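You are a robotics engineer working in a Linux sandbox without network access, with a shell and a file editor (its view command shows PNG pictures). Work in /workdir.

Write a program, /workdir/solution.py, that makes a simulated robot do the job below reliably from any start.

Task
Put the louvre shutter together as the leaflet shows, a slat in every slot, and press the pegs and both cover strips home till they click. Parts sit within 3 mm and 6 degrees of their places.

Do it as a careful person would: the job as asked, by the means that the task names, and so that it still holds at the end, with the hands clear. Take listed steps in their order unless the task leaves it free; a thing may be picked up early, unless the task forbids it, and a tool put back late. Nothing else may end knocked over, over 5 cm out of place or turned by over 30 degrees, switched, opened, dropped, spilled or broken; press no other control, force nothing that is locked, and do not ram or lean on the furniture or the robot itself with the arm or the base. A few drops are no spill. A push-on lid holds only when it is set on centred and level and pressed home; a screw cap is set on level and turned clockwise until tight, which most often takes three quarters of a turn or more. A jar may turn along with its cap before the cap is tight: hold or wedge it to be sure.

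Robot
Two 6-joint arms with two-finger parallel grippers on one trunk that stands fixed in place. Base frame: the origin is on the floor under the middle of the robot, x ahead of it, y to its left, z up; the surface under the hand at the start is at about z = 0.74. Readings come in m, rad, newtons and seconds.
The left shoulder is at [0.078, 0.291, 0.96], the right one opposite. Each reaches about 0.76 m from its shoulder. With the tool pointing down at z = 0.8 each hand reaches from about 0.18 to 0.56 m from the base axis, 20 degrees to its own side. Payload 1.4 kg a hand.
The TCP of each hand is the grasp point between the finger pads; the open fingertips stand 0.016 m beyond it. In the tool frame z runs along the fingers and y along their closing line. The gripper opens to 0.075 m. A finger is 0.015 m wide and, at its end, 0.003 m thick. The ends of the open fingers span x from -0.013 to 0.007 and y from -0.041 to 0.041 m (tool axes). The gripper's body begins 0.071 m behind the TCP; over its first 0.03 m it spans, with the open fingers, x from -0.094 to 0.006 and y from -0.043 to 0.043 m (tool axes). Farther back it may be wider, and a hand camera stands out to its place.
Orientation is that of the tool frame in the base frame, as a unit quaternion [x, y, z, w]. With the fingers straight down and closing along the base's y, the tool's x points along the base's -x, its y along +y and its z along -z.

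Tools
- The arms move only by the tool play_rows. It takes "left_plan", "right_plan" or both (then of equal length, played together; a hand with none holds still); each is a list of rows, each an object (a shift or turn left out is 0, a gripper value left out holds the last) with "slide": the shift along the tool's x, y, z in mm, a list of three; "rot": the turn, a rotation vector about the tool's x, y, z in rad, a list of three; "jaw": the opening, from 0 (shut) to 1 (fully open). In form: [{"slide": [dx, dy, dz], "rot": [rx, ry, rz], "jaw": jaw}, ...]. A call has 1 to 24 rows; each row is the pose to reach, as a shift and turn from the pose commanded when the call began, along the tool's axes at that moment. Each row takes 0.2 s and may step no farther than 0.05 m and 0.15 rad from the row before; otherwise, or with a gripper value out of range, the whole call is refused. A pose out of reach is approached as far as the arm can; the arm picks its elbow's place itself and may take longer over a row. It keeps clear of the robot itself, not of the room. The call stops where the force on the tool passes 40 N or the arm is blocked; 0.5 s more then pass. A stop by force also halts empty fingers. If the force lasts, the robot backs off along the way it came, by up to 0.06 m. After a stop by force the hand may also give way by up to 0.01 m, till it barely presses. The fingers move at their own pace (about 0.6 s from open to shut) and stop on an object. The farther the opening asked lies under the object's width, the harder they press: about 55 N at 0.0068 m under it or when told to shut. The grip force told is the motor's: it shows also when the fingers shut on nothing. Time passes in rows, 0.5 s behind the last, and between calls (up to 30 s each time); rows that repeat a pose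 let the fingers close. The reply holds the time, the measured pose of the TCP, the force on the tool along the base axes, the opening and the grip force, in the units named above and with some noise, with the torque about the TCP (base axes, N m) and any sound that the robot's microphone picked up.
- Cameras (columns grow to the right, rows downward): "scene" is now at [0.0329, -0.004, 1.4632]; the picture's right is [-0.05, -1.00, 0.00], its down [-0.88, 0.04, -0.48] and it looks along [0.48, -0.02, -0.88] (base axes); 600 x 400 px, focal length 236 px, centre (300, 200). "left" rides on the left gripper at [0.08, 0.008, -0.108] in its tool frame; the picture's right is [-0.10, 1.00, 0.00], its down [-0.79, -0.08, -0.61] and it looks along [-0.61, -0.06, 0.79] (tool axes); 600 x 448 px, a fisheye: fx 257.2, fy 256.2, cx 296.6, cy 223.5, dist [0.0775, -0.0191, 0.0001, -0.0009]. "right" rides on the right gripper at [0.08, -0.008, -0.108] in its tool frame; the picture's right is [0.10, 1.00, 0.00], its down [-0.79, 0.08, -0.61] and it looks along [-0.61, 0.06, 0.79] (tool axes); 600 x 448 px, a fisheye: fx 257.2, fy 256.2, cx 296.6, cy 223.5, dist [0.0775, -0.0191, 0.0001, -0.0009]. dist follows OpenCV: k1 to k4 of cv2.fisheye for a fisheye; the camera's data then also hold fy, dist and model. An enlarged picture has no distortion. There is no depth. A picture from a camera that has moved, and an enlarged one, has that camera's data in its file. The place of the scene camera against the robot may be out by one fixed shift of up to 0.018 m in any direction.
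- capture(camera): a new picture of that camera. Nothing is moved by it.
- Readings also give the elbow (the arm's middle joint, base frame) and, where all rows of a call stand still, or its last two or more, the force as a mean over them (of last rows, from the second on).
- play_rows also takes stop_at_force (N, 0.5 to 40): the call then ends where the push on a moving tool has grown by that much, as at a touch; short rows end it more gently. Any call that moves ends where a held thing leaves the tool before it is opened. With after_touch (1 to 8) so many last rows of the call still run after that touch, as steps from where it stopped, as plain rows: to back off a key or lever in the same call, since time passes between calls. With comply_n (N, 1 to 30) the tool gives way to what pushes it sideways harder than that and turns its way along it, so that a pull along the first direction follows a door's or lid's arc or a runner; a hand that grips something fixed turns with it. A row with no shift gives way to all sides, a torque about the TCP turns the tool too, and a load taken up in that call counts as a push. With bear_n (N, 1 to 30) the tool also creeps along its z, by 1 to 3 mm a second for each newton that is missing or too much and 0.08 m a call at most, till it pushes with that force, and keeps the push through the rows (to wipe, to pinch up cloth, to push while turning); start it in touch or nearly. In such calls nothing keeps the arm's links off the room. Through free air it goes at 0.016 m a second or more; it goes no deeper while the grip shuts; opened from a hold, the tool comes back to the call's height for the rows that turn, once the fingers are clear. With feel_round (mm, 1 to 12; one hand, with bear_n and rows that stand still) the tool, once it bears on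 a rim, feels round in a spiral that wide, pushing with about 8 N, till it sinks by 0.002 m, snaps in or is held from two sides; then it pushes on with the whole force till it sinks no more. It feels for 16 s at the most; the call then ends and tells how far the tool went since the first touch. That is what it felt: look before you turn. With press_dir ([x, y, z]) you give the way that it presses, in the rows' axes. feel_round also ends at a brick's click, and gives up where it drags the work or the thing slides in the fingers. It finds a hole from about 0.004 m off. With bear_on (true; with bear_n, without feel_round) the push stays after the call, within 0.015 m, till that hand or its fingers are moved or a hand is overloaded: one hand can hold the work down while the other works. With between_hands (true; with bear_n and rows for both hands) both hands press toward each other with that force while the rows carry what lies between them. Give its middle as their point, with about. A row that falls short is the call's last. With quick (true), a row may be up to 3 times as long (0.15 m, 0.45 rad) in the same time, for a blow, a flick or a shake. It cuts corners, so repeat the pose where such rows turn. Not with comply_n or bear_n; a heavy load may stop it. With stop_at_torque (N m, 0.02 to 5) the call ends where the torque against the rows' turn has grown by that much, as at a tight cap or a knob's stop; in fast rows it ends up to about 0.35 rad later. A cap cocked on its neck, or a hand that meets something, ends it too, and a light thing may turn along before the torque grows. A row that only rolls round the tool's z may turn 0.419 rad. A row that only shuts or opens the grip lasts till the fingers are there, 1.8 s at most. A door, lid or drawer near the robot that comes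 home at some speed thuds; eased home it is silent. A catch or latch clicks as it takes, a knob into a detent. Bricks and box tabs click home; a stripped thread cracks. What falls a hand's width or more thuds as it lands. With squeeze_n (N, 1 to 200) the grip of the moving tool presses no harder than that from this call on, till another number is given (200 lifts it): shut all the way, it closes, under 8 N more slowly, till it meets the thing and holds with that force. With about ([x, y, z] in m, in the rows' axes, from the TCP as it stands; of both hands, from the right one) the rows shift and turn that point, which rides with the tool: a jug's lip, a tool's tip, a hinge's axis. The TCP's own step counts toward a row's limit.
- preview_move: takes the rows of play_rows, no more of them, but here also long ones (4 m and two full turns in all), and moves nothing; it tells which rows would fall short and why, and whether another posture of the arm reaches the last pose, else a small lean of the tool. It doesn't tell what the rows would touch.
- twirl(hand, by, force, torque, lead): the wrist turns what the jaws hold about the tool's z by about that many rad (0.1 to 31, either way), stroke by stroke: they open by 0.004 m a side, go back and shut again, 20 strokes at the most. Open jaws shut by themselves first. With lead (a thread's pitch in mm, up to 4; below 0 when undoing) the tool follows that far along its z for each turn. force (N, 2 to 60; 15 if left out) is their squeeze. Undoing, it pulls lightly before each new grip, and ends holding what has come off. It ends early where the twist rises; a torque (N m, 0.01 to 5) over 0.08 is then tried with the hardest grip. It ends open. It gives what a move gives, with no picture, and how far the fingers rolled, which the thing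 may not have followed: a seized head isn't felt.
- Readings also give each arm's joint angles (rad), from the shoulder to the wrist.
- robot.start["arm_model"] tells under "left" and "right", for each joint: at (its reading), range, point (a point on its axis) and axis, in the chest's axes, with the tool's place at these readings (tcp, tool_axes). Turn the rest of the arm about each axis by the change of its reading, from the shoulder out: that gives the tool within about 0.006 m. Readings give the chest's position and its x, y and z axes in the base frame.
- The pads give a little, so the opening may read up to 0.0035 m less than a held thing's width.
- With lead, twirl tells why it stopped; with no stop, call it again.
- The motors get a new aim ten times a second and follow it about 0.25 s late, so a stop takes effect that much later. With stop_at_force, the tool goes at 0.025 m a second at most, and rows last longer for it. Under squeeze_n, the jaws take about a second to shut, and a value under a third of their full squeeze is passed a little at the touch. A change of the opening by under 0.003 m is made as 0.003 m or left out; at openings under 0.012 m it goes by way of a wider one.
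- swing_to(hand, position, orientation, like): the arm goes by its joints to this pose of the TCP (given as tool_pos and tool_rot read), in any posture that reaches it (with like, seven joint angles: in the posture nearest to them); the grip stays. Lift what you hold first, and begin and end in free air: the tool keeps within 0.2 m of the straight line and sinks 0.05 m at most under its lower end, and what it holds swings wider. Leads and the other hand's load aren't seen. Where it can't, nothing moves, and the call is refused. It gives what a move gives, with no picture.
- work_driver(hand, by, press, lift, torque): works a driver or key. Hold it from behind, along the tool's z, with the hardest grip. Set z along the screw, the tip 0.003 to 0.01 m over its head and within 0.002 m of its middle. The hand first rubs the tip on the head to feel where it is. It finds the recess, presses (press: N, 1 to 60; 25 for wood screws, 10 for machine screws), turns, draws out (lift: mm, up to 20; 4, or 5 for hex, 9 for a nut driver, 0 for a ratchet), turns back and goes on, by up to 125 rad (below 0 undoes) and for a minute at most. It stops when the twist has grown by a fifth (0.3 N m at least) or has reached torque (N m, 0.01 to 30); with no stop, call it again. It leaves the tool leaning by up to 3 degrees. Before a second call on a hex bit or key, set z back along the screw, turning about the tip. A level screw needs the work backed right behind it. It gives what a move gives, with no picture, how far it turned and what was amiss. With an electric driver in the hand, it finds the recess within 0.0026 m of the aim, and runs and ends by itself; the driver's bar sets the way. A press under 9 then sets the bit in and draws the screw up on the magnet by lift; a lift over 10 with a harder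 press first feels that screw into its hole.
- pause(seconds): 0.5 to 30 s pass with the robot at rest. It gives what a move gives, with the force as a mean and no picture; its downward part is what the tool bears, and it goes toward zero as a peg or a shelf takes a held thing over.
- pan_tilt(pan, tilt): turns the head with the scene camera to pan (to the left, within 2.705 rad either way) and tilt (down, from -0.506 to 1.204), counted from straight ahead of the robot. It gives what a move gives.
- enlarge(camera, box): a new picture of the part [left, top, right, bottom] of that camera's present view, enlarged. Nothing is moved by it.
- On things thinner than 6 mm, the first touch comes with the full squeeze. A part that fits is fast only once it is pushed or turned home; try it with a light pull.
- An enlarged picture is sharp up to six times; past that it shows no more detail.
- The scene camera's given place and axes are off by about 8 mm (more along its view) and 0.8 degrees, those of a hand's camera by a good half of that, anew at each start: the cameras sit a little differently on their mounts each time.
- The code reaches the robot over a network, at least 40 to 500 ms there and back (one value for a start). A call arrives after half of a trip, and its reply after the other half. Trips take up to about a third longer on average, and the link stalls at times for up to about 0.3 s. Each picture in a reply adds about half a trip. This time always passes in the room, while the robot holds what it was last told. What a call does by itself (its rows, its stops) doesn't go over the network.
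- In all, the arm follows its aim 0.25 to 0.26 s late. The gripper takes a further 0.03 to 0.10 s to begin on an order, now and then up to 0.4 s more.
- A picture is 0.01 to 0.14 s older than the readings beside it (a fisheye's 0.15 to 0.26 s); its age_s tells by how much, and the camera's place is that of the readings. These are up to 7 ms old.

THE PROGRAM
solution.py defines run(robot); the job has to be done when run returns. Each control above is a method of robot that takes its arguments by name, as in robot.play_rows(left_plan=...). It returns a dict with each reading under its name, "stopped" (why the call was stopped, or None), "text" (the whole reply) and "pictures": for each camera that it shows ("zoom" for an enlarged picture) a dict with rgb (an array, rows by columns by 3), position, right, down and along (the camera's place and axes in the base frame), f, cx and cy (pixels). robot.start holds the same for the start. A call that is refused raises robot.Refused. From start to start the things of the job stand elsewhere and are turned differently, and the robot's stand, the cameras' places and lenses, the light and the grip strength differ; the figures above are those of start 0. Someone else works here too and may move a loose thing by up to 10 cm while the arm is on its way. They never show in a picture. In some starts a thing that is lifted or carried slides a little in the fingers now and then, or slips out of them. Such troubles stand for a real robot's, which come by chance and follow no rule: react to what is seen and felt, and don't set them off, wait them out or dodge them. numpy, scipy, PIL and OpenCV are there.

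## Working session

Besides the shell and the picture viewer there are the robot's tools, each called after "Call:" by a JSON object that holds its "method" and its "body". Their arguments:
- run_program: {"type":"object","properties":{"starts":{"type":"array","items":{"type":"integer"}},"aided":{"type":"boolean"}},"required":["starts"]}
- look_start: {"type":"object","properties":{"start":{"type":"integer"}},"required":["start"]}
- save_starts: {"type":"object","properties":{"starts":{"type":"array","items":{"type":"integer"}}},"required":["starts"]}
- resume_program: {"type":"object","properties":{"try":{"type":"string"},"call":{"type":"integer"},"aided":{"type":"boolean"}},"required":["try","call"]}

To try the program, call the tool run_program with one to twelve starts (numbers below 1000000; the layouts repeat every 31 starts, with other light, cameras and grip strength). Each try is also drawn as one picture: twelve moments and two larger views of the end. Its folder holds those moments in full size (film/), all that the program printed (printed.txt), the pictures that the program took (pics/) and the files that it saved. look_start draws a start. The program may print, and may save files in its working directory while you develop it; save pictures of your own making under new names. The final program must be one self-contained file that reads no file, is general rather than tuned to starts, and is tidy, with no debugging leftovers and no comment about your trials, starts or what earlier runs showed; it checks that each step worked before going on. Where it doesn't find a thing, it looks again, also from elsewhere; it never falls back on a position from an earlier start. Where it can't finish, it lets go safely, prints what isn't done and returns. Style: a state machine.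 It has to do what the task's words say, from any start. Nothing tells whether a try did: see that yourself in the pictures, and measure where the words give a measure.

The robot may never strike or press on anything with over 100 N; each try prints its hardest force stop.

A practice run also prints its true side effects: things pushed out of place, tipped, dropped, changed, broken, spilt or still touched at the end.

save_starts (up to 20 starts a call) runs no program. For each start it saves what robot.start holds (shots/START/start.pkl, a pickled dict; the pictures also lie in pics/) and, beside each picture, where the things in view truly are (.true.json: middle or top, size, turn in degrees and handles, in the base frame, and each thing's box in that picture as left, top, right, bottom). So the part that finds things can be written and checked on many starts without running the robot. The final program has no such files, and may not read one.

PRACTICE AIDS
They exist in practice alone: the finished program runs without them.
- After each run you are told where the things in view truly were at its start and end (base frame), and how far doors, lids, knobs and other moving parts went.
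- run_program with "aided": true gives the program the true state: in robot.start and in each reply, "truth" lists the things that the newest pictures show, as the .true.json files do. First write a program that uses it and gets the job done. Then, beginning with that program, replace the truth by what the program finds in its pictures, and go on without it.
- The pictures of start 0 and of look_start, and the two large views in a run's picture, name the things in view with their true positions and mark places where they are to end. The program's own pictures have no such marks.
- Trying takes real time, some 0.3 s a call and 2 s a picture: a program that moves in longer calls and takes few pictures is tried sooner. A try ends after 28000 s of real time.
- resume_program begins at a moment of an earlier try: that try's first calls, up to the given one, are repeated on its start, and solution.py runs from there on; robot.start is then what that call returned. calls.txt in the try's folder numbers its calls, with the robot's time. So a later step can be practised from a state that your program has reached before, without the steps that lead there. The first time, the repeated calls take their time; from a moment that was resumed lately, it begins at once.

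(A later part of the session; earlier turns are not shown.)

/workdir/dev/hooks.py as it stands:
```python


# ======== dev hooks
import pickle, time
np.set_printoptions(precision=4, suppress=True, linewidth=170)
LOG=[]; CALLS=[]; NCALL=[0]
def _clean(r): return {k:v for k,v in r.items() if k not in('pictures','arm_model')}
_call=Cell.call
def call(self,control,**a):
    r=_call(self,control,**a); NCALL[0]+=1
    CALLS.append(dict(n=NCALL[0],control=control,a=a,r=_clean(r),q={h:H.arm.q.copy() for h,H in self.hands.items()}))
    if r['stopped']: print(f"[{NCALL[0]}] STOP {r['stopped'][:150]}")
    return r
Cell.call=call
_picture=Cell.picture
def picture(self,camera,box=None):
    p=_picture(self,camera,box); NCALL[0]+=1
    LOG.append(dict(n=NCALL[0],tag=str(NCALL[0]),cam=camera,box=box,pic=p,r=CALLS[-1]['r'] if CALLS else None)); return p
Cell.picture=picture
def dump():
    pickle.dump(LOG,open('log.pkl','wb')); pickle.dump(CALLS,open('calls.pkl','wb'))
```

View /tmp/a.png

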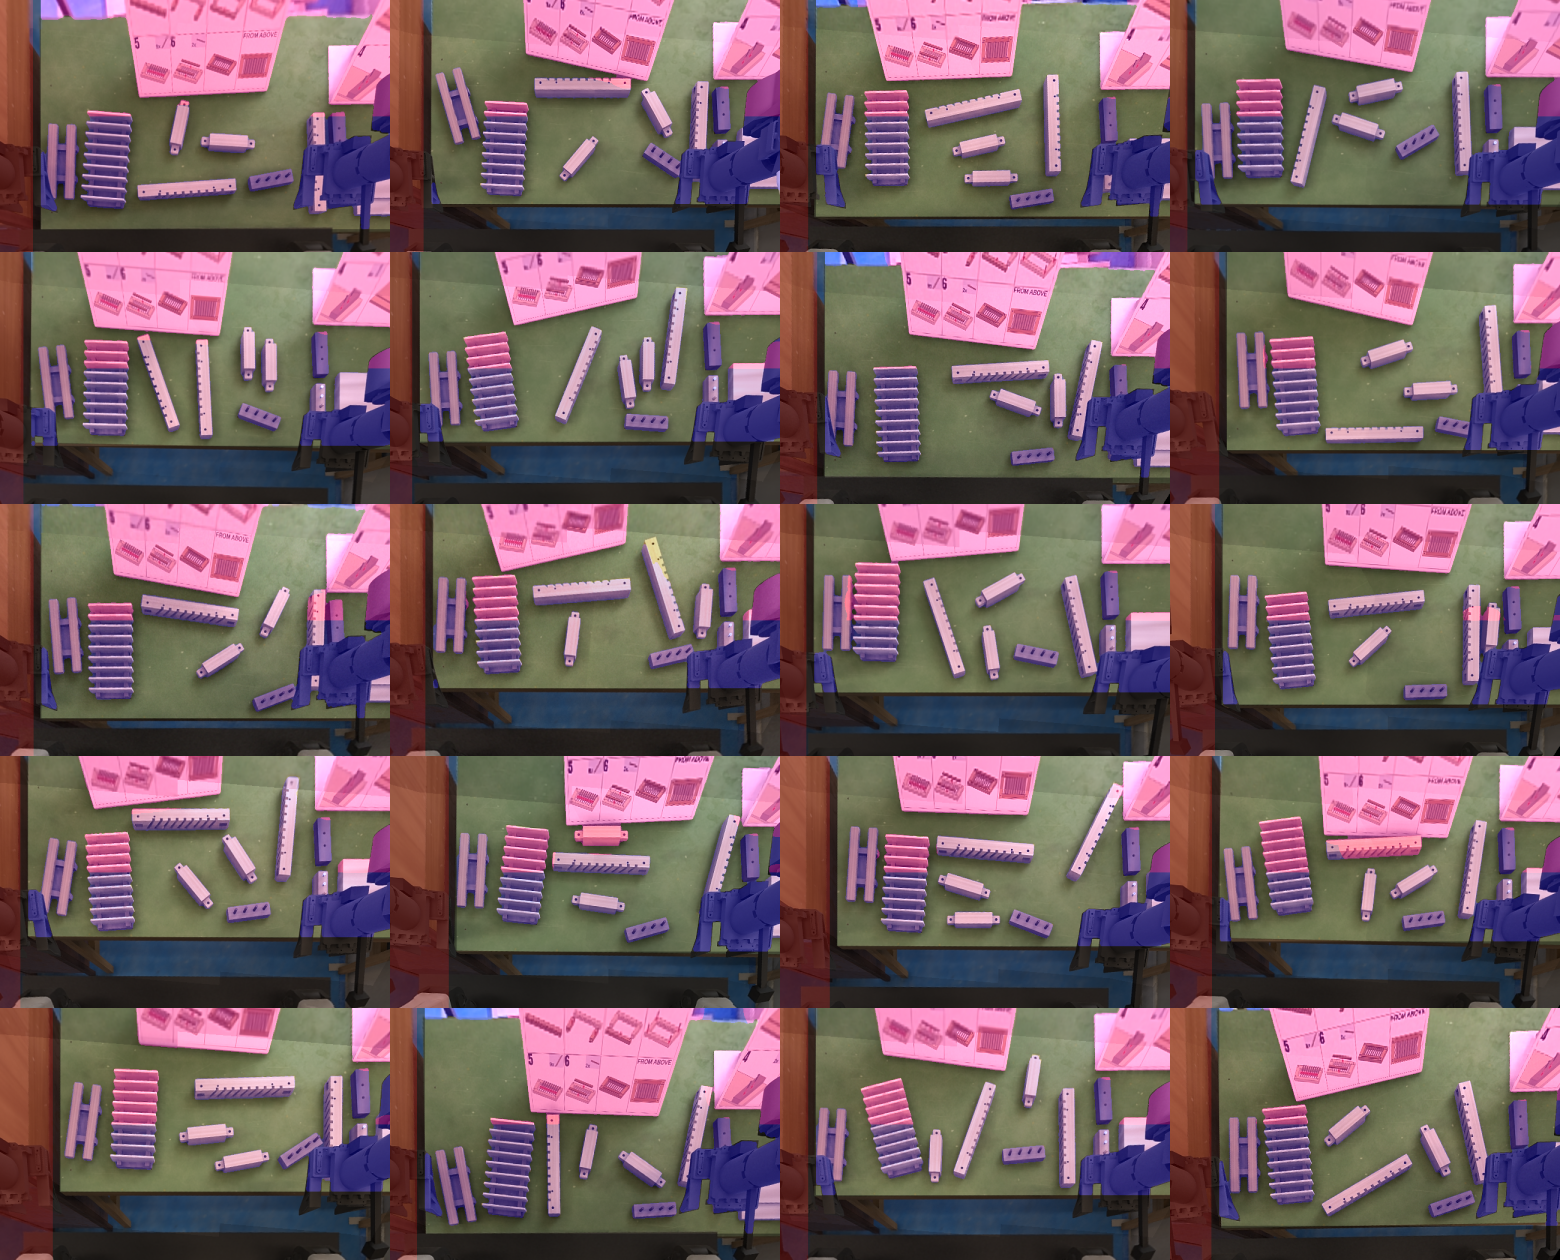

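```bash
cd /workdir; ls; ls dev src; wc -l src/*.py dev/*.py; cat mk.sh; cat src/a_geom.py src/b_parts.py
```

```text
__pycache__
dev
lay.py
mk.sh
mont.py
pics
runs
shots
solution.py
src
start0
dev:
base0.py
c1.py
c2.py
e1.py
e2.py
e3.py
e4.py
e5.py
e6.py
f1.py
g1.py
g2.py
hooks.py
k0.py
lib.py
s1.py
show.py
t1.py
t2.py
t3.py
t4.py
t5.py
t6.py
t7.py
t8.py
t9.py
t_ik.py
vis0.py

src:
a_geom.py
b_parts.py
c_vision.py
d_search.py
e_hand.py
f_cell.py
  171 src/a_geom.py
  162 src/b_parts.py
  293 src/c_vision.py
   96 src/d_search.py
   68 src/e_hand.py
   68 src/f_cell.py
   94 dev/base0.py
   41 dev/c1.py
   23 dev/c2.py
   36 dev/e1.py
   35 dev/e2.py
   19 dev/e3.py
   15 dev/e4.py
   18 dev/e5.py
   10 dev/e6.py
    9 dev/f1.py
   22 dev/g1.py
   30 dev/g2.py
   21 dev/hooks.py
   23 dev/k0.py
   30 dev/lib.py
    6 dev/s1.py
   14 dev/show.py
   15 dev/t1.py
   15 dev/t2.py
   16 dev/t3.py
   37 dev/t4.py
   18 dev/t5.py
    8 dev/t6.py
   52 dev/t7.py
    8 dev/t8.py
   11 dev/t9.py
    9 dev/t_ik.py
  160 dev/vis0.py
 1653 total
#!/bin/bash
cd /workdir; if [ -z "$1" ]; then cat src/*.py > solution.py; else cat src/*.py dev/hooks.py "$@" > solution.py; fi; python3 -m py_compile solution.py
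"""Puts the louvre shutter together: frame, pegs, slats and cover strips.

One Gaussian belief holds the errors of both arms and all cameras and the poses of all parts.
Edge fits of the parts' models to pictures keep it up to date, and a state machine (Job) works
through the leaflet's steps, looking before and after each of them.
"""
import itertools

import cv2
import numpy as np
from scipy.spatial import ConvexHull
from scipy.spatial.transform import Rotation

MM = 0.001
TABLE = 0.74
EX, EY, EZ = np.eye(3)


class Setback(Exception):
    """A step did not go as planned; the state machine looks again and starts it anew."""


# ---------------------------------------------------------------- poses

def rot(vector):
    return cv2.Rodrigues(np.asarray(vector, float))[0]


def rotvec(T):
    return cv2.Rodrigues(np.ascontiguousarray(T[:3, :3]))[0].ravel()


def pose(R, p=(0, 0, 0)):
    T = np.eye(4)
    T[:3, :3], T[:3, 3] = R, p
    return T


def shift(x=0.0, y=0.0, z=0.0):
    return pose(np.eye(3), (x, y, z))


def turn(x=0.0, y=0.0, z=0.0):
    return pose(rot((x, y, z)))


def flat(x, y, z, yaw):
    return pose(rot((0, 0, yaw)), (x, y, z))


def yaw_of(T):
    return np.arctan2(T[1, 0] - T[0, 1], T[0, 0] + T[1, 1])


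def inv(T):
    return pose(T[:3, :3].T, -T[:3, :3].T @ T[:3, 3])


def apply(T, points):
    return np.asarray(points, float) @ T[:3, :3].T + T[:3, 3]


def from_twist(d):
    return pose(rot(d[3:]), d[:3])


def twist(A, B):
    """The shift and turn from pose A to pose B, in A's axes."""
    D = inv(A) @ B
    return np.r_[D[:3, 3], rotvec(D)]


def between(A, B, share):
    return A @ from_twist(share * twist(A, B))


def adjoint(T):
    R, p = T[:3, :3], T[:3, 3]
    A = np.zeros((6, 6))
    A[:3, :3] = A[3:, 3:] = R
    A[:3, 3:] = np.array([[0, -p[2], p[1]], [p[2], 0, -p[0]], [-p[1], p[0], 0]]) @ R
    return A


def norm(v):
    return np.linalg.norm(v, axis=-1)


def unit(v):
    return v / (norm(v)[..., None] + 1e-12)


def wrap(angle):
    return (angle + np.pi) % (2 * np.pi) - np.pi


# ---------------------------------------------------------------- arm kinematics

SIDE = {'left': 1, 'right': -1}
DOWN = pose(np.diag([-1.0, 1.0, -1.0]))
JOINT_MIN = np.array([-2.583, -1.536, 0.035, -1.536, 0.035, -2.059])
JOINT_MAX = np.array([3.019, 2.059, 3.054, 1.536, 3.107, 2.059])
STIFFNESS = np.array([80.0, 80.0, 80.0, 10.0, 10.0, 10.0])
UPPER_ARM, FOREARM, FOREARM_BEND = 0.264, np.hypot(0.245, 0.06), np.arctan2(0.06, 0.245)
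WRIST, TOOL_LENGTH, TOOL_OFFSET = 0.074, 0.1663, 0.044
LINK_MASSES = ((1, 1.4, (0, 0, 0.13)), (2, 1.0, (0.12, 0, 0.05)), (3, 0.45, (0, 0, -0.04)),
               (4, 0.4, (0, 0, -0.01)), (6, 0.7, (-0.04, 0, -0.1)))


def arm_base(side):
    return np.array([0.06, 0.3 * side, 0.96])


def chain(side, q):
    """The poses of the six links and of the tool."""
    steps = (pose(rot((0, 0, -side * q[0])), arm_base(side)),
             pose(rot((0, q[1], 0)), (0.02, 0, 0)),
             pose(rot((0, q[2] - np.pi / 2, 0)), (0, 0, UPPER_ARM)),
             pose(rot((0, q[3] - np.pi / 2, 0)), (0.245, 0, 0.06)),
             pose(rot((side * (q[4] - np.pi / 2), 0, 0)), (0, 0, -WRIST)),
             turn(z=side * q[5]),
             shift(-TOOL_OFFSET, 0, -TOOL_LENGTH) @ DOWN)
    return list(itertools.accumulate(steps, np.matmul))


def forward(side, q):
    return chain(side, q)[-1]


def joint_twists(side, links, point=(0, 0, 0)):
    """6 x 6: the speed of `point` and the turn of the tool for each joint."""
    local = (-side * EZ, EY, EY, EY, side * EX, side * EZ)
    axes = np.array([T[:3, :3] @ a for T, a in zip(links, local)])
    arms = np.asarray(point) - np.array([T[:3, 3] for T in links[:6]])
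    return np.c_[np.cross(axes, arms), axes].T


def gravity_torques(side, links):
    torques = np.zeros(6)
    for link, mass, centre in LINK_MASSES:
        lift = joint_twists(side, links, apply(links[link], centre))[2]
        torques[:link + 1] -= 9.81 * mass * lift[:link + 1]
    return torques


def inverse(side, T):
    """Joint angles for tool poses (..., 4, 4); NaN where the arm is too short."""
    x, z = T[..., :3, 0], T[..., :3, 2]
    w = T[..., :3, 3] - TOOL_OFFSET * x - TOOL_LENGTH * z - arm_base(side)
    azimuth = np.arctan2(w[..., 1], w[..., 0])
    c, s = np.cos(azimuth), np.sin(azimuth)
    roll = np.arcsin(np.clip(c * z[..., 1] - s * z[..., 0], -1, 1))
    pitch = np.arctan2(-(c * z[..., 0] + s * z[..., 1]), -z[..., 2])
    r = np.hypot(w[..., 0], w[..., 1]) - 0.02 + WRIST * np.sin(pitch)
    h = w[..., 2] + WRIST * np.cos(pitch)
    cosine = (r * r + h * h - UPPER_ARM ** 2 - FOREARM ** 2) / (2 * UPPER_ARM * FOREARM)
    bend = np.arccos(np.where(np.abs(cosine) <= 1, cosine, np.nan))
    q1 = np.arctan2(r, h) - np.arctan2(FOREARM * np.sin(bend), UPPER_ARM + FOREARM * np.cos(bend))
    q2 = bend + FOREARM_BEND
    out, across = -(c * x[..., 0] + s * x[..., 1]), s * x[..., 0] - c * x[..., 1]
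    ahead = np.cos(pitch) * out + np.sin(pitch) * x[..., 2]
    up = np.sin(pitch) * out - np.cos(pitch) * x[..., 2]
    spin = np.arctan2(np.cos(roll) * across + np.sin(roll) * up, ahead)
    return np.stack([-side * azimuth, q1, q2, pitch + np.pi - q1 - q2,
                     np.pi / 2 + side * roll, side * spin], -1)


def leeway(q):
    """How far joint angles are from their limits and from a stretched elbow; below 0 if out of reach."""
    room = np.minimum(q - JOINT_MIN, JOINT_MAX - q).min(-1)
    return np.nan_to_num(np.minimum(room, (q[..., 2] - FOREARM_BEND) / 3), nan=-1.0)


# ---------------------------------------------------------------- models of the parts

SLOT_X = -87.57 * MM + 25 * MM * np.arange(9)
SLOT_SLANT = np.radians(40)
RAIL_X, STILE_Y, PEG_Y, PIN_X, PIN_Y = 137 * MM, 78 * MM, 74 * MM, 85 * MM, 73 * MM
OPENING, FINGERTIP = 75 * MM, 16 * MM
LIGHT_ON_DARK, PALE_ON_DARK, DARK_ON_LIGHT = (1.0, -0.5, 0.0), (0.6, 0.1, 0.0), (0.0, -1.0, 0.0)


def corners(low, high):
    return np.array(list(itertools.product(*zip(low, high))), float)


def block(half, chamfer=0.0, centre=(0, 0, 0)):
    """The corners of a box, with all its edges chamfered."""
    half = np.asarray(half, float)
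    sizes = [half - chamfer * (1 - axis) for axis in np.eye(3)] if chamfer else [half]
    return np.vstack([corners(-size, size) for size in sizes]) + centre


def rod(rings, centre=(0, 0, 0), sides=16):
    """The corners of an upright round rod, from (radius, height) pairs."""
    angles = np.arange(sides) * 2 * np.pi / sides
    return np.array([(r * np.cos(a), r * np.sin(a), z) for r, z in rings for a in angles]) + centre


class Shape:
    """Convex pieces that hide things, and points on the edges that a camera sees.

    An edge point has a place, a tangent, a direction into its face, that face's normal and the
    normal of the face beyond the edge.
    """

    def __init__(self, half, colour=LIGHT_ON_DARK, step=3 * MM):
        self.half, self.colour, self.step = np.asarray(half, float), np.float32(colour), step
        self.pieces, self.vertices, self.edges = [], np.zeros((0, 3)), np.zeros((0, 5, 3))

    def add_edge(self, a, b, face, beyond):
        a, b = np.asarray(a, float), np.asarray(b, float)
        length, tangent = norm(b - a), unit(b - a)
        inward = np.cross(face, tangent)
        inward *= -np.sign(inward @ beyond)
        count = max(1, round((length - 2 * MM) / self.step))
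        places = MM + (np.arange(count) + 0.5) / count * (length - 2 * MM)
        rows = [(a + s * tangent, tangent, inward, face, beyond) for s in places]
        self.edges = np.concatenate([self.edges, rows])

    def add_piece(self, points, edges=True, shortest=2.5 * MM):
        hull = ConvexHull(points)
        self.pieces.append(np.unique(hull.equations.round(7) + 0.0, axis=0))
        self.vertices = np.vstack([self.vertices, points[hull.vertices]])
        for i, neighbours in enumerate(hull.neighbors if edges else ()):
            for k, j in enumerate(neighbours):
                a, b = points[np.delete(hull.simplices[i], k)]
                face, beyond = hull.equations[i, :3], hull.equations[j, :3]
                if face @ beyond < 0.999 and norm(b - a) > shortest:
                    self.add_edge(a, b, face, beyond)
        return self

    def add_hole(self, centre, radius):
        out = rod([(1, 0)], sides=12)
        rows = [(centre + radius * u, np.cross(EZ, u), u, EZ, -u) for u in out]
        self.edges = np.concatenate([self.edges, rows])

    def drop_edges(self, unwanted):
        self.edges = self.edges[~unwanted(*(self.edges[:, 0].T / MM))]


def stile_shape(side):
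    """The slots face -side along y and run down toward -x."""
    shape = Shape(np.array([155, 18, 16]) * MM)
    shape.add_piece(block(shape.half))
    shape.drop_edges(lambda x, y, z: (z > 15.9) & (y * side < -17.9)
                     & (np.abs(x[:, None] - SLOT_X / MM).min(1) < 5.4))
    top, mouth, back, width = 16 * MM, -18 * MM * side, -10 * MM * side, 4.4 * MM
    for x in SLOT_X:
        shape.add_edge((x - width, back, top), (x + width, back, top), EZ, -side * EY)
        for s in (-1, 1):
            shape.add_edge((x + s * width, mouth, top), (x + s * width, back, top), EZ, -s * EX)
    for s in (-1, 1):
        shape.add_hole((s * RAIL_X, (PEG_Y - STILE_Y) * side, top), 4.2 * MM)
        shape.add_hole((s * PIN_X, (PIN_Y - STILE_Y) * side, top), 3.25 * MM)
    return shape


def rail_shape():
    """Its length lies along x."""
    shape = Shape(np.array([86, 18, 16]) * MM)
    shape.add_piece(block(np.array([60, 18, 16]) * MM))
    for s in (-1, 1):
        tenon = np.vstack([block(np.array([12, 12, 5]) * MM, centre=(s * 72 * MM, 0, 0)),
                           block(np.array([13, 10, 3]) * MM, centre=(s * 73 * MM, 0, 0))])
        shape.add_piece(tenon, shortest=4 * MM)
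        shape.add_hole((s * PEG_Y, 0, 5 * MM), 4.3 * MM)
    shape.drop_edges(lambda x, y, z: (np.abs(np.abs(x) - 60) < 0.1) & (np.abs(y) < 12.1) & (np.abs(z) < 5.1))
    return shape


def slat_shape():
    """Its length lies along x and its thickness along y."""
    shape = Shape(np.array([67, 3, 16]) * MM, PALE_ON_DARK)
    return shape.add_piece(block(shape.half, 1.5 * MM))


def peg_shape():
    shape = Shape(np.array([4, 4, 20.5]) * MM, DARK_ON_LIGHT, 2 * MM)
    rings = np.array([(3, -20.5), (4, -19.5), (4, 19.5), (3, 20.5)]) * MM
    return shape.add_piece(rod(rings), shortest=MM)


def strip_shape():
    shape = Shape(np.array([115, 12, 3]) * MM)
    return shape.add_piece(block(shape.half))


def holder_shape():
    shape = Shape(np.array([66, 20, 11]) * MM, (1.0, -1.0, 0.0))
    return shape.add_piece(block(shape.half))


FINGER_FRONT = 6 * MM
FINGER_LEVELS = np.array([(16, -4.9, 1.7), (12, -9.2, 2.4), (0, -19.4, 4.5), (-11.5, -26.4, 6.6),
                          (-20, -32, 9.9), (-40, -44, 18.5), (-66, -58, 24)]) * MM  # z, rear x, thickness


def finger_shape(side):
    """Its pad lies in the plane y = 0 and faces -side; the other axes are the tool's."""
    shape = Shape(np.zeros(3))
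    for levels in (FINGER_LEVELS[:4], FINGER_LEVELS[3:]):
        shape.add_piece(np.array([(x, side * y, z) for z, rear, thick in levels
                                  for x in (FINGER_FRONT, rear) for y in (0, thick)]), edges=False)
    return shape


def open_jaws_shape():
    """The outline of the fully open fingers, as their own camera sees it."""
    shape = Shape(np.zeros(3), DARK_ON_LIGHT, 0.7 * MM)
    for s in (-1, 1):
        pad = s * OPENING / 2
        outer = [(FINGER_FRONT, pad + s * thick, z) for z, _, thick in FINGER_LEVELS[:6]]
        rear = [(x, pad, z) for z, x, _ in FINGER_LEVELS[:5]]
        shape.add_edge((FINGER_FRONT, pad, FINGERTIP), rear[0], -s * EY, EZ)
        for line, face, beyond in ((outer, EX, s * EY), (rear, -s * EY, -EX)):
            for a, b in zip(line, line[1:]):
                shape.add_edge(a, b, face, beyond)
    return shape


def palm_shape():
    shape = Shape(np.zeros(3))
    shape.add_piece(corners((-0.094, -0.05, -0.11), (0.01, 0.05, -0.064)), edges=False)
    shape.add_piece(corners((0.0, -0.022, -0.14), (0.11, 0.022, -0.1)), edges=False)
    return shape.add_piece(corners((-0.085, -0.04, -0.2), (0.0, 0.04, -0.11)), edges=False)


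def link_shapes():
    """Rough boxes round the upper arm, the forearm and the wrist, by the number of their link."""
    boxes = {1: ((-0.04, -0.05, -0.04), (0.04, 0.05, 0.3)), 2: ((-0.04, -0.05, -0.04), (0.28, 0.05, 0.1)),
             3: ((-0.04, -0.05, -0.11), (0.08, 0.05, 0.04))}
    return {link: Shape(np.zeros(3)).add_piece(corners(*box), edges=False) for link, box in boxes.items()}
```

```bash
cd /workdir; cat src/c_vision.py src/d_search.py
```

```text
# ---------------------------------------------------------------- the belief

class Belief:
    """A joint Gaussian over the errors of all its members (arms, cameras, parts)."""

    def __init__(self):
        self.cov, self.members = np.zeros((0, 0)), []

    def enrol(self, member, sigma):
        member.at = slice(len(self.cov), len(self.cov) + len(sigma))
        self.cov = np.pad(self.cov, (0, len(sigma)))
        self.members.append(member)
        self.widen(member.at, sigma)

    def widen(self, at, sigma, keep=1.0):
        """Keeps a share of what is known of some errors and adds new doubt to them."""
        keep = np.broadcast_to(keep, len(sigma))
        self.cov[at] *= keep[:, None]
        self.cov[:, at] *= keep
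        self.cov[at, at] += np.diag(np.square(sigma))

    def update(self, H, residual):
        """A Kalman update with measurements of unit variance."""
        gain = np.linalg.solve(H @ self.cov @ H.T + np.eye(len(H)), H @ self.cov).T
        error = gain @ residual
        self.cov = self.cov - gain @ H @ self.cov
        self.cov = (self.cov + self.cov.T) / 2
        for member in self.members:
            member.correct(error[member.at])


class Body:
    """Something rigid, with an uncertain pose on its parent (None: the room)."""

    def __init__(self, belief, T, sigma, parent=None, shape=None, name=''):
        self.belief, self.T, self.parent, self.shape, self.name = belief, T.copy(), parent, shape, name
        belief.enrol(self, sigma)

    def world(self):
        return self.T if self.parent is None else self.parent.world() @ self.T

    def jacobian(self):
        J = np.zeros((6, len(self.belief.cov))) if self.parent is None else self.parent.jacobian()
        J[:, self.at] += adjoint(self.world())
        return J

    def correct(self, error):
        self.T = self.T @ from_twist(error)

    def put(self, parent, T, sigma):
        self.parent, self.T = parent, T.copy()
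        self.belief.widen(self.at, sigma, 0.0)

    def doubt(self, sigma):
        self.belief.widen(self.at, sigma)

    def rides_on(self, other):
        return self.parent is other or (isinstance(self.parent, Body) and self.parent.rides_on(other))


def on_plane(distance, angle):
    """The doubt about something that lies flat."""
    return np.array([distance, distance, 0.1 * MM, 0.001, 0.001, angle])


class ArmModel:
    """Where a tool truly is, given the joint readings.

    The errors are the arm's seat, joint offsets, sag under gravity and slack that changes as it moves.
    """
    SEAT, OFFSET, SAG, SLACK = (slice(6 * i, 6 * i + 6) for i in range(4))
    SLACK_SIGMA = np.array([2.0, 1.0, 1.0, 2.5, 2.5, 2.5]) * MM

    def __init__(self, belief, side, q):
        self.belief, self.side, self.error = belief, side, np.zeros(24)
        self.error[self.SAG] = np.array([0, 0.7, 1.5, 3.5, 0.5, 0]) * MM
        sigma = np.r_[15, 15, 10, 12, 12, 15, 15, 15, 20, 35, 25, 25, 0, 0.6, 1, 3, 3, 0] * MM
        belief.enrol(self, np.r_[sigma, self.SLACK_SIGMA])
        self.q = q
        self.read(q)

    def read(self, q):
        keep = np.exp(-np.abs(q - self.q) / np.array([0.02, 0.2, 0.2, 0.15, 0.1, 0.1]))
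        self.error[self.SLACK] *= keep
        self.belief.widen(slice(self.at.stop - 6, self.at.stop), self.SLACK_SIGMA * np.sqrt(1 - keep ** 2), keep)
        self.q, self.load = q, gravity_torques(self.side, chain(self.side, q))
        self.correct(0.0)

    def seat(self):
        return shift(*arm_base(self.side)) @ from_twist(self.error[self.SEAT]) @ shift(*-arm_base(self.side))

    def bias(self, load):
        return self.error[self.OFFSET] + self.error[self.SAG] * load + self.error[self.SLACK]

    def correct(self, error):
        self.error += error
        self.links = self.seat() @ np.array(chain(self.side, self.q + self.bias(self.load)))

    def world(self):
        return self.links[-1]

    def jacobian(self):
        J, joints = np.zeros((6, len(self.belief.cov))), joint_twists(self.side, self.links)
        J[:, self.at] = np.c_[adjoint(shift(*arm_base(self.side))), joints, joints * self.load, joints]
        return J

    def rough_joints(self, T):
        """The readings that go with true tool poses (..., 4, 4), with the sag as it is now."""
        return inverse(self.side, inv(self.seat()) @ T) - self.bias(self.load)

    def joints_for(self, T):
        q = inverse(self.side, inv(self.seat()) @ T)
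        if np.isnan(q).any():
            raise Setback('a pose is out of reach')
        return q - self.bias(gravity_torques(self.side, chain(self.side, q - self.bias(self.load))))


# ---------------------------------------------------------------- pictures

def camera_pose(picture):
    U, _, V = np.linalg.svd(np.c_[picture['right'], picture['down'], picture['along']])
    return pose(U @ V, picture['position'])


def sample(image, pixels):
    pixels = np.asarray(pixels, np.float32)
    return cv2.remap(image, pixels[..., 0], pixels[..., 1], cv2.INTER_LINEAR, borderMode=cv2.BORDER_REPLICATE)


class View:
    """A picture and the camera that took it."""

    def __init__(self, picture, camera):
        self.camera, self.rgb = camera, np.float32(picture['rgb'])
        self.size = np.array(self.rgb.shape[1::-1])
        self.focal = np.array([picture['f'], picture.get('fy', picture['f'])])
        self.centre = np.array([picture['cx'], picture['cy']]) - 0.5
        self.dist = picture['dist'] if picture.get('model') == 'fisheye' else None
        self.level = max(np.percentile(self.rgb[::4, ::4, 1], 70), 40) / 120

    def lens(self, points):
        """Pixels of points given in the camera's axes."""
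        if self.dist is None:
            return self.centre + self.focal * points[..., :2] / np.maximum(points[..., 2:], MM)
        radius = norm(points[..., :2])
        angle = np.arctan2(radius, points[..., 2])
        bent = angle * np.polyval(np.r_[self.dist[::-1], 1], angle ** 2)
        return self.centre + self.focal * points[..., :2] * (bent / np.maximum(radius, 1e-9))[..., None]

    def project(self, points):
        return self.lens(apply(inv(self.camera.world()), points))

    def shows(self, pixels, margin=4):
        inside = ((pixels > margin) & (pixels < self.size - 1 - margin)).all(-1)
        return inside if self.dist is None else inside & (norm(pixels - self.centre) < 1.08 * self.focal[0])

    def channel(self, colour, blur):
        return cv2.GaussianBlur(self.rgb @ colour / np.float32(self.level), (0, 0), blur)


def first_hit(eye, rays, shape, T, grow=0.0):
    """How far rays go till they enter a shape; infinite where they miss it."""
    eye, rays = apply(inv(T), eye), rays @ T[:3, :3]
    nearest = np.full(len(rays), np.inf)
    for planes in shape.pieces:
        slope = rays @ planes[:, :3].T
        reach = (grow - planes[:, 3] - planes[:, :3] @ eye) / np.where(np.abs(slope) < 1e-9, 1e-9, slope)
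        enter = np.where(slope <= -1e-9, reach, -np.inf).max(1)
        leave = np.where(slope > -1e-9, reach, np.inf).min(1)
        nearest = np.where((enter < leave) & (enter > 0), np.minimum(nearest, enter), nearest)
    return nearest


class Fit:
    """The pose of a body that lays its edges on those of a picture."""
    FLOOR = np.array([0.15, 0.15, 0.15, 1.5, 1.5, 1.5]) * MM
    CONTRAST = 6.0

    def __init__(self, view, body, others):
        self.view, self.body = view, body
        self.start = inv(view.camera.world()) @ body.world()
        self.H = adjoint(inv(body.world())) @ (body.jacobian() - view.camera.jacobian())
        self.cov = self.H @ body.belief.cov @ self.H.T + np.diag(self.FLOOR ** 2) / 100
        self.others = [(shape, inv(body.world()) @ T, grow, alike) for shape, T, grow, alike in others]
        self.image = view.channel(body.shape.colour, 0.6)
        self.offset, self.info, self.score, self.count = np.zeros(6), np.zeros((6, 6)), 0.0, 0
        self.edges = self.visible_edges(self.offset)

    def visible_edges(self, offset):
        shape, T = self.body.shape, self.start @ from_twist(offset)
        eye, up = inv(T)[:3, 3], self.body.world()[2, :3]
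        place, _, _, face, beyond = shape.edges.transpose(1, 0, 2)
        rays = unit(place - eye)
        outline = (rays * beyond).sum(1) > 0.0
        lit = ((face - beyond) @ up > 0.6) & (shape.colour[0] > 0)
        seen = apply(T, place)
        edges = shape.edges[((rays * face).sum(1) < -0.02) & (outline | lit) & (seen[:, 2] > 0)
                            & self.view.shows(self.view.lens(seen))]
        place, tangent, inward = edges[:, :3].transpose(1, 0, 2)
        rays, distance = unit(place - eye), norm(place - eye)
        outward = unit(np.cross(rays, tangent))
        outward *= -np.sign((outward * inward).sum(1))[:, None]
        past = unit(rays + outward * 2 / self.view.focal[0])
        keep = first_hit(eye, rays, shape, np.eye(4)) > distance - 2 * MM
        for other, U, grow, alike in self.others:
            keep &= first_hit(eye, rays, other, U, grow) > distance + grow
            if alike:
                keep &= np.isinf(first_hit(eye, past, other, U))
        return edges[keep]

    def project(self, offset):
        """Pixels of the edge points, their normals toward the face, and their change with the offset."""
        T = self.start @ from_twist(offset)
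        place, tangent, inward = self.edges[:, :3].transpose(1, 0, 2)
        pixels = self.view.lens(apply(T, place))
        G = np.stack([self.view.lens(apply(T, place + 1e-5 * e)) - pixels for e in np.eye(3)], -1) / 1e-5
        normals = unit(np.einsum('nij,nj->ni', G, tangent)) @ [[0, 1], [-1, 0]]
        normals *= np.sign(np.einsum('ni,nij,nj->n', normals, G, inward))[:, None]
        return pixels, normals, np.concatenate([G, np.cross(place[:, None], G)], -1)

    def guesses(self, count=3):
        """Likely offsets, from scoring many draws on ever sharper pictures."""
        pixels, normals, J = (a[::len(self.edges) // 150 + 1] for a in self.project(np.zeros(6)))
        values, vectors = np.linalg.eigh(self.cov)
        root = vectors * np.sqrt(np.maximum(values, 0))
        moves = (J @ root).reshape(-1, 6)
        values, vectors = np.linalg.eigh(moves.T @ moves / len(pixels))
        root, moves, spread = root @ vectors, moves @ vectors, np.sqrt(np.maximum(values, 1e-9))
        if spread.max() < 1.2:
            return [np.zeros(6)]
        random = np.random.default_rng(0)
        best, jitter = np.zeros((1, 6)), np.full(6, 1.4)
        for blur in np.geomspace(max(spread.max() / 5, 1.5), 1.2, 4):
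            image = self.view.channel(self.body.shape.colour, blur)
            slopes = np.dstack(np.gradient(image)[::-1]) * np.float32(blur * 2.5 / 25)
            draws = np.vstack([best, best[np.arange(2500) % len(best)] + random.normal(size=(2500, 6)) * jitter])
            seen = sample(slopes, pixels + (draws @ moves.T).reshape(len(draws), -1, 2))
            merit = np.tanh((seen * normals).sum(-1)).mean(1) - 0.004 * (draws ** 2).sum(1)
            draws, best = draws[np.argsort(-merit)[:600]], []
            while len(draws) and len(best) < 12:
                best.append(draws[0])
                draws = draws[norm((draws - draws[0]) * spread) > 1.5 * blur]
            best, jitter = np.array(best), np.minimum(0.8 * blur / spread, 0.8)
        return list(best[:count] @ root.T)

    def measure(self, pixels, normals, reach):
        """How far along the normals the picture's edges lie, and how strong they are."""
        steps = np.arange(-reach - 1.5, reach + 1.51, 0.5)
        line = pixels[:, None] + steps[:, None] * normals[:, None]
        along = normals[:, None] @ [[0, 1], [-1, 0]]
        profile = sum(sample(self.image, line + k * along) for k in (-1, 0, 1)) / 3
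        slope, steps, rows = profile[:, 4:] - profile[:, :-4], steps[2:-2], np.arange(len(pixels))
        peak = (slope[:, 1:-1] >= slope[:, :-2]) & (slope[:, 1:-1] > slope[:, 2:])
        j = 1 + np.argmax(peak * slope[:, 1:-1] * np.exp(-0.5 * (steps[1:-1] / reach) ** 2), 1)
        a, b, c = slope[rows, j - 1], slope[rows, j], slope[rows, j + 1]
        where = steps[j] + 0.25 * np.clip((a - c) / np.minimum(a - 2 * b + c, -1e-6), -2, 2)
        return where, np.where(peak[rows, j - 1] & (b > self.CONTRAST), b, 0.0)

    def refine(self, offset):
        prior = np.linalg.inv(self.cov)
        self.edges = self.visible_edges(offset)
        if len(self.edges) < 8:
            return 0.0, offset, np.zeros((6, 6)), np.zeros(6), self.edges
        coarse = max(1.0, 0.3 * MM * self.view.focal[0] / norm(self.start[:3, 3]))
        for reach in np.array([4, 3, 2, 2]) * coarse:
            pixels, normals, J = self.project(offset)
            J = np.einsum('ni,nij->nj', normals, J)
            where, strength = self.measure(pixels, normals, reach)
            target = where + J @ offset
            for _ in range(3):
                miss = target - J @ offset
                weight = np.minimum(strength / 20, 1) / (1 + (2.5 * miss / reach) ** 2) ** 2 * (3 / reach) ** 2
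                info, pull = J.T @ (J * weight[:, None]), J.T @ (weight * target)
                offset = np.linalg.solve(info + prior, pull)
        agree = (strength > 0) * np.exp(-0.5 * ((target - J @ offset) / (0.8 * coarse)) ** 2)
        return agree.mean() - 0.002 * offset @ prior @ offset, offset, info, pull, self.edges

    def solve(self):
        if len(self.edges) >= 8:
            results = [self.refine(guess) for guess in self.guesses()]
            self.score, self.offset, self.info, self.pull, self.edges = max(results, key=lambda r: r[0])
            self.count = len(self.edges)
        return self

    def accept(self):
        """Tells the belief what was seen, allowing for small errors that all edge points share."""
        soften = np.linalg.inv(np.eye(6) + self.info * self.FLOOR ** 2)
        info, pull = soften @ self.info, soften @ self.pull
        values, vectors = np.linalg.eigh((info + info.T) / 2)
        root, vectors = np.sqrt(values[values > 1]), vectors[:, values > 1]
        self.body.belief.update((vectors * root).T @ self.H, vectors.T @ pull / root)


# ---------------------------------------------------------------- finding things on the bench

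CELL = 2 * MM
GRID_ORIGIN, GRID_SIZE = np.array([0.1, -0.7]), (420, 650)
GRID = GRID_ORIGIN + CELL * np.dstack(np.meshgrid(*map(np.arange, GRID_SIZE)))


def top_view(views, z):
    """The pictures laid on the level plane at height z; columns run along x and rows along y."""
    points = np.dstack([GRID, np.full(GRID.shape[:2], z)])
    image, best = np.zeros(points.shape, np.float32), np.zeros(GRID.shape[:2])
    for view in views:
        pixels = view.project(points)
        merit = np.minimum(pixels, view.size - 1 - pixels).min(-1) * view.focal[0] ** 2
        image[merit > best] = sample(view.rgb, pixels)[merit > best]
        best = np.maximum(best, merit)
    return image / np.float32(views[0].level)


def cells(points):
    """Rows and columns of the grid under points."""
    index = np.clip(np.nan_to_num((points[..., :2] - GRID_ORIGIN) / CELL + 0.5), 0, np.array(GRID_SIZE) - 1).astype(int)
    return index[..., 1], index[..., 0]


def outline(points):
    """The convex outline of points, as a polygon on the grid."""
    return cv2.convexHull(np.int32(np.round((points[:, :2] - GRID_ORIGIN) / CELL)))


def disc(radius):
    size = 2 * round(radius / CELL) + 1
    return cv2.getStructuringElement(cv2.MORPH_ELLIPSE, (size, size))


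def woodiness(image):
    """Above 0 for wood, below 0 for the green that covers most of a top view's middle."""
    tint = (image[..., 0] - image[..., 1]) / (image[..., 0] + image[..., 1] + 20)
    middle = (np.abs(GRID - (0.5, -0.12)) < (0.13, 0.25)).all(-1)
    return tint - np.percentile(tint[middle], 30) - 0.055


def find_bars(image, colour, length, width, count, row=(0,)):
    """The best places (merit, x, y, yaw) in a top view for a wooden rectangle, or for a row of them side by side."""
    side = int(np.hypot(*GRID_SIZE))
    value, wood = image @ np.float32(colour), np.clip(woodiness(image) * 30, -1, 1)
    layers = np.dstack([cv2.Sobel(value, -1, 1, 0) / 80, cv2.Sobel(value, -1, 0, 1) / 80, wood])
    long, wide = round(length / CELL), max(1, round(width / CELL))
    found = []
    for yaw in np.linspace(0, np.pi, round(0.6 * long) + 10, endpoint=False):
        back = np.c_[rot((0, 0, yaw))[:2, :2], np.zeros(2)]
        back[:, 2] = np.array(GRID_SIZE) / 2 - back[:, :2] @ (side / 2, side / 2)
        turned = cv2.warpAffine(cv2.transform(layers, rot((0, 0, -yaw))), back, (side, side),
                                flags=cv2.INTER_LINEAR | cv2.WARP_INVERSE_MAP)
        along, across, wood = cv2.split(np.clip(turned, -1, 1))
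        along, across = cv2.blur(along, (1, wide)), cv2.blur(across, (long, 1))
        merit = 3 * cv2.blur(wood, (long, wide)) - 3
        for sign in (1, -1):
            merit += np.roll(cv2.dilate(sign * across, np.ones((3, 1))), sign * wide // 2, 0)
            merit += 0.7 * np.roll(cv2.dilate(sign * along, np.ones((1, 5))), sign * long // 2, 1)
        merit = cv2.GaussianBlur(sum(np.roll(merit, -round(y / CELL), 0) for y in row) / len(row) / 3.4, (0, 0), 0.8)
        for v, u in np.argwhere((merit > 0.4) & (merit >= cv2.dilate(merit, np.ones((9, 9))))):
            found.append((merit[v, u], *(GRID_ORIGIN + CELL * (back @ (u, v, 1))), yaw))
    found, best = np.array(sorted(found, reverse=True)).reshape(-1, 4), []
    while len(found) and len(best) < count:
        best.append(found[0])
        local = (found[:, 1:3] - found[0, 1:3]) @ rot((0, 0, found[0, 3]))[:2, :2]
        found = found[(np.abs(local[:, 0]) > length / 2) | (np.abs(local[:, 1]) > max(0.8 * width, 18 * MM))]
    return best


class Bench:
    """A map of the bench without the kit: its free top, and what stands on it or beside it."""
    WALL_GAP = 25 * MM

    def __init__(self, views, known):
        image = cv2.GaussianBlur(top_view(views, TABLE), (0, 0), 0.8)
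        green = np.uint8((woodiness(image) < 0) & (image[..., 1] > 1.15 * image[..., 2]))
        green = cv2.morphologyEx(cv2.morphologyEx(green, cv2.MORPH_CLOSE, disc(4 * MM)), cv2.MORPH_OPEN, disc(4 * MM))
        x, y = GRID[..., 0], GRID[..., 1]
        rows = np.abs(y[:, 0] + 0.05) < 0.3
        self.front = np.percentile(np.where(green, x, 9).min(1)[rows], 30)
        columns = (x[0] > self.front + 0.02) & (x[0] < 0.9)
        self.left_edge = np.percentile(np.where(green, y, -9).max(0)[columns], 75)
        eye, hidden = views[0].camera.world()[:3, 3], np.zeros_like(green)
        for points in known:
            cv2.fillConvexPoly(hidden, outline(eye + (points - eye) * ((TABLE - eye[2]) / (points - eye)[:, 2:])), 1)
        on_top = (x > self.front) & (y < self.left_edge)
        other = np.uint8(on_top & ((green | cv2.dilate(hidden, disc(6 * MM))) == 0))
        self.other = cv2.morphologyEx(other, cv2.MORPH_OPEN, disc(6 * MM))
        tall = cv2.dilate(cv2.morphologyEx(self.other, cv2.MORPH_OPEN, disc(0.05)), disc(0.03)) & self.other
        tall = (tall > 0) & (x > 0.55) | (y > self.left_edge + self.WALL_GAP)
        self.to_tall = CELL * cv2.distanceTransform(np.uint8(~tall), cv2.DIST_L2, 5)
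        self.off_top = np.uint8(~on_top)
```

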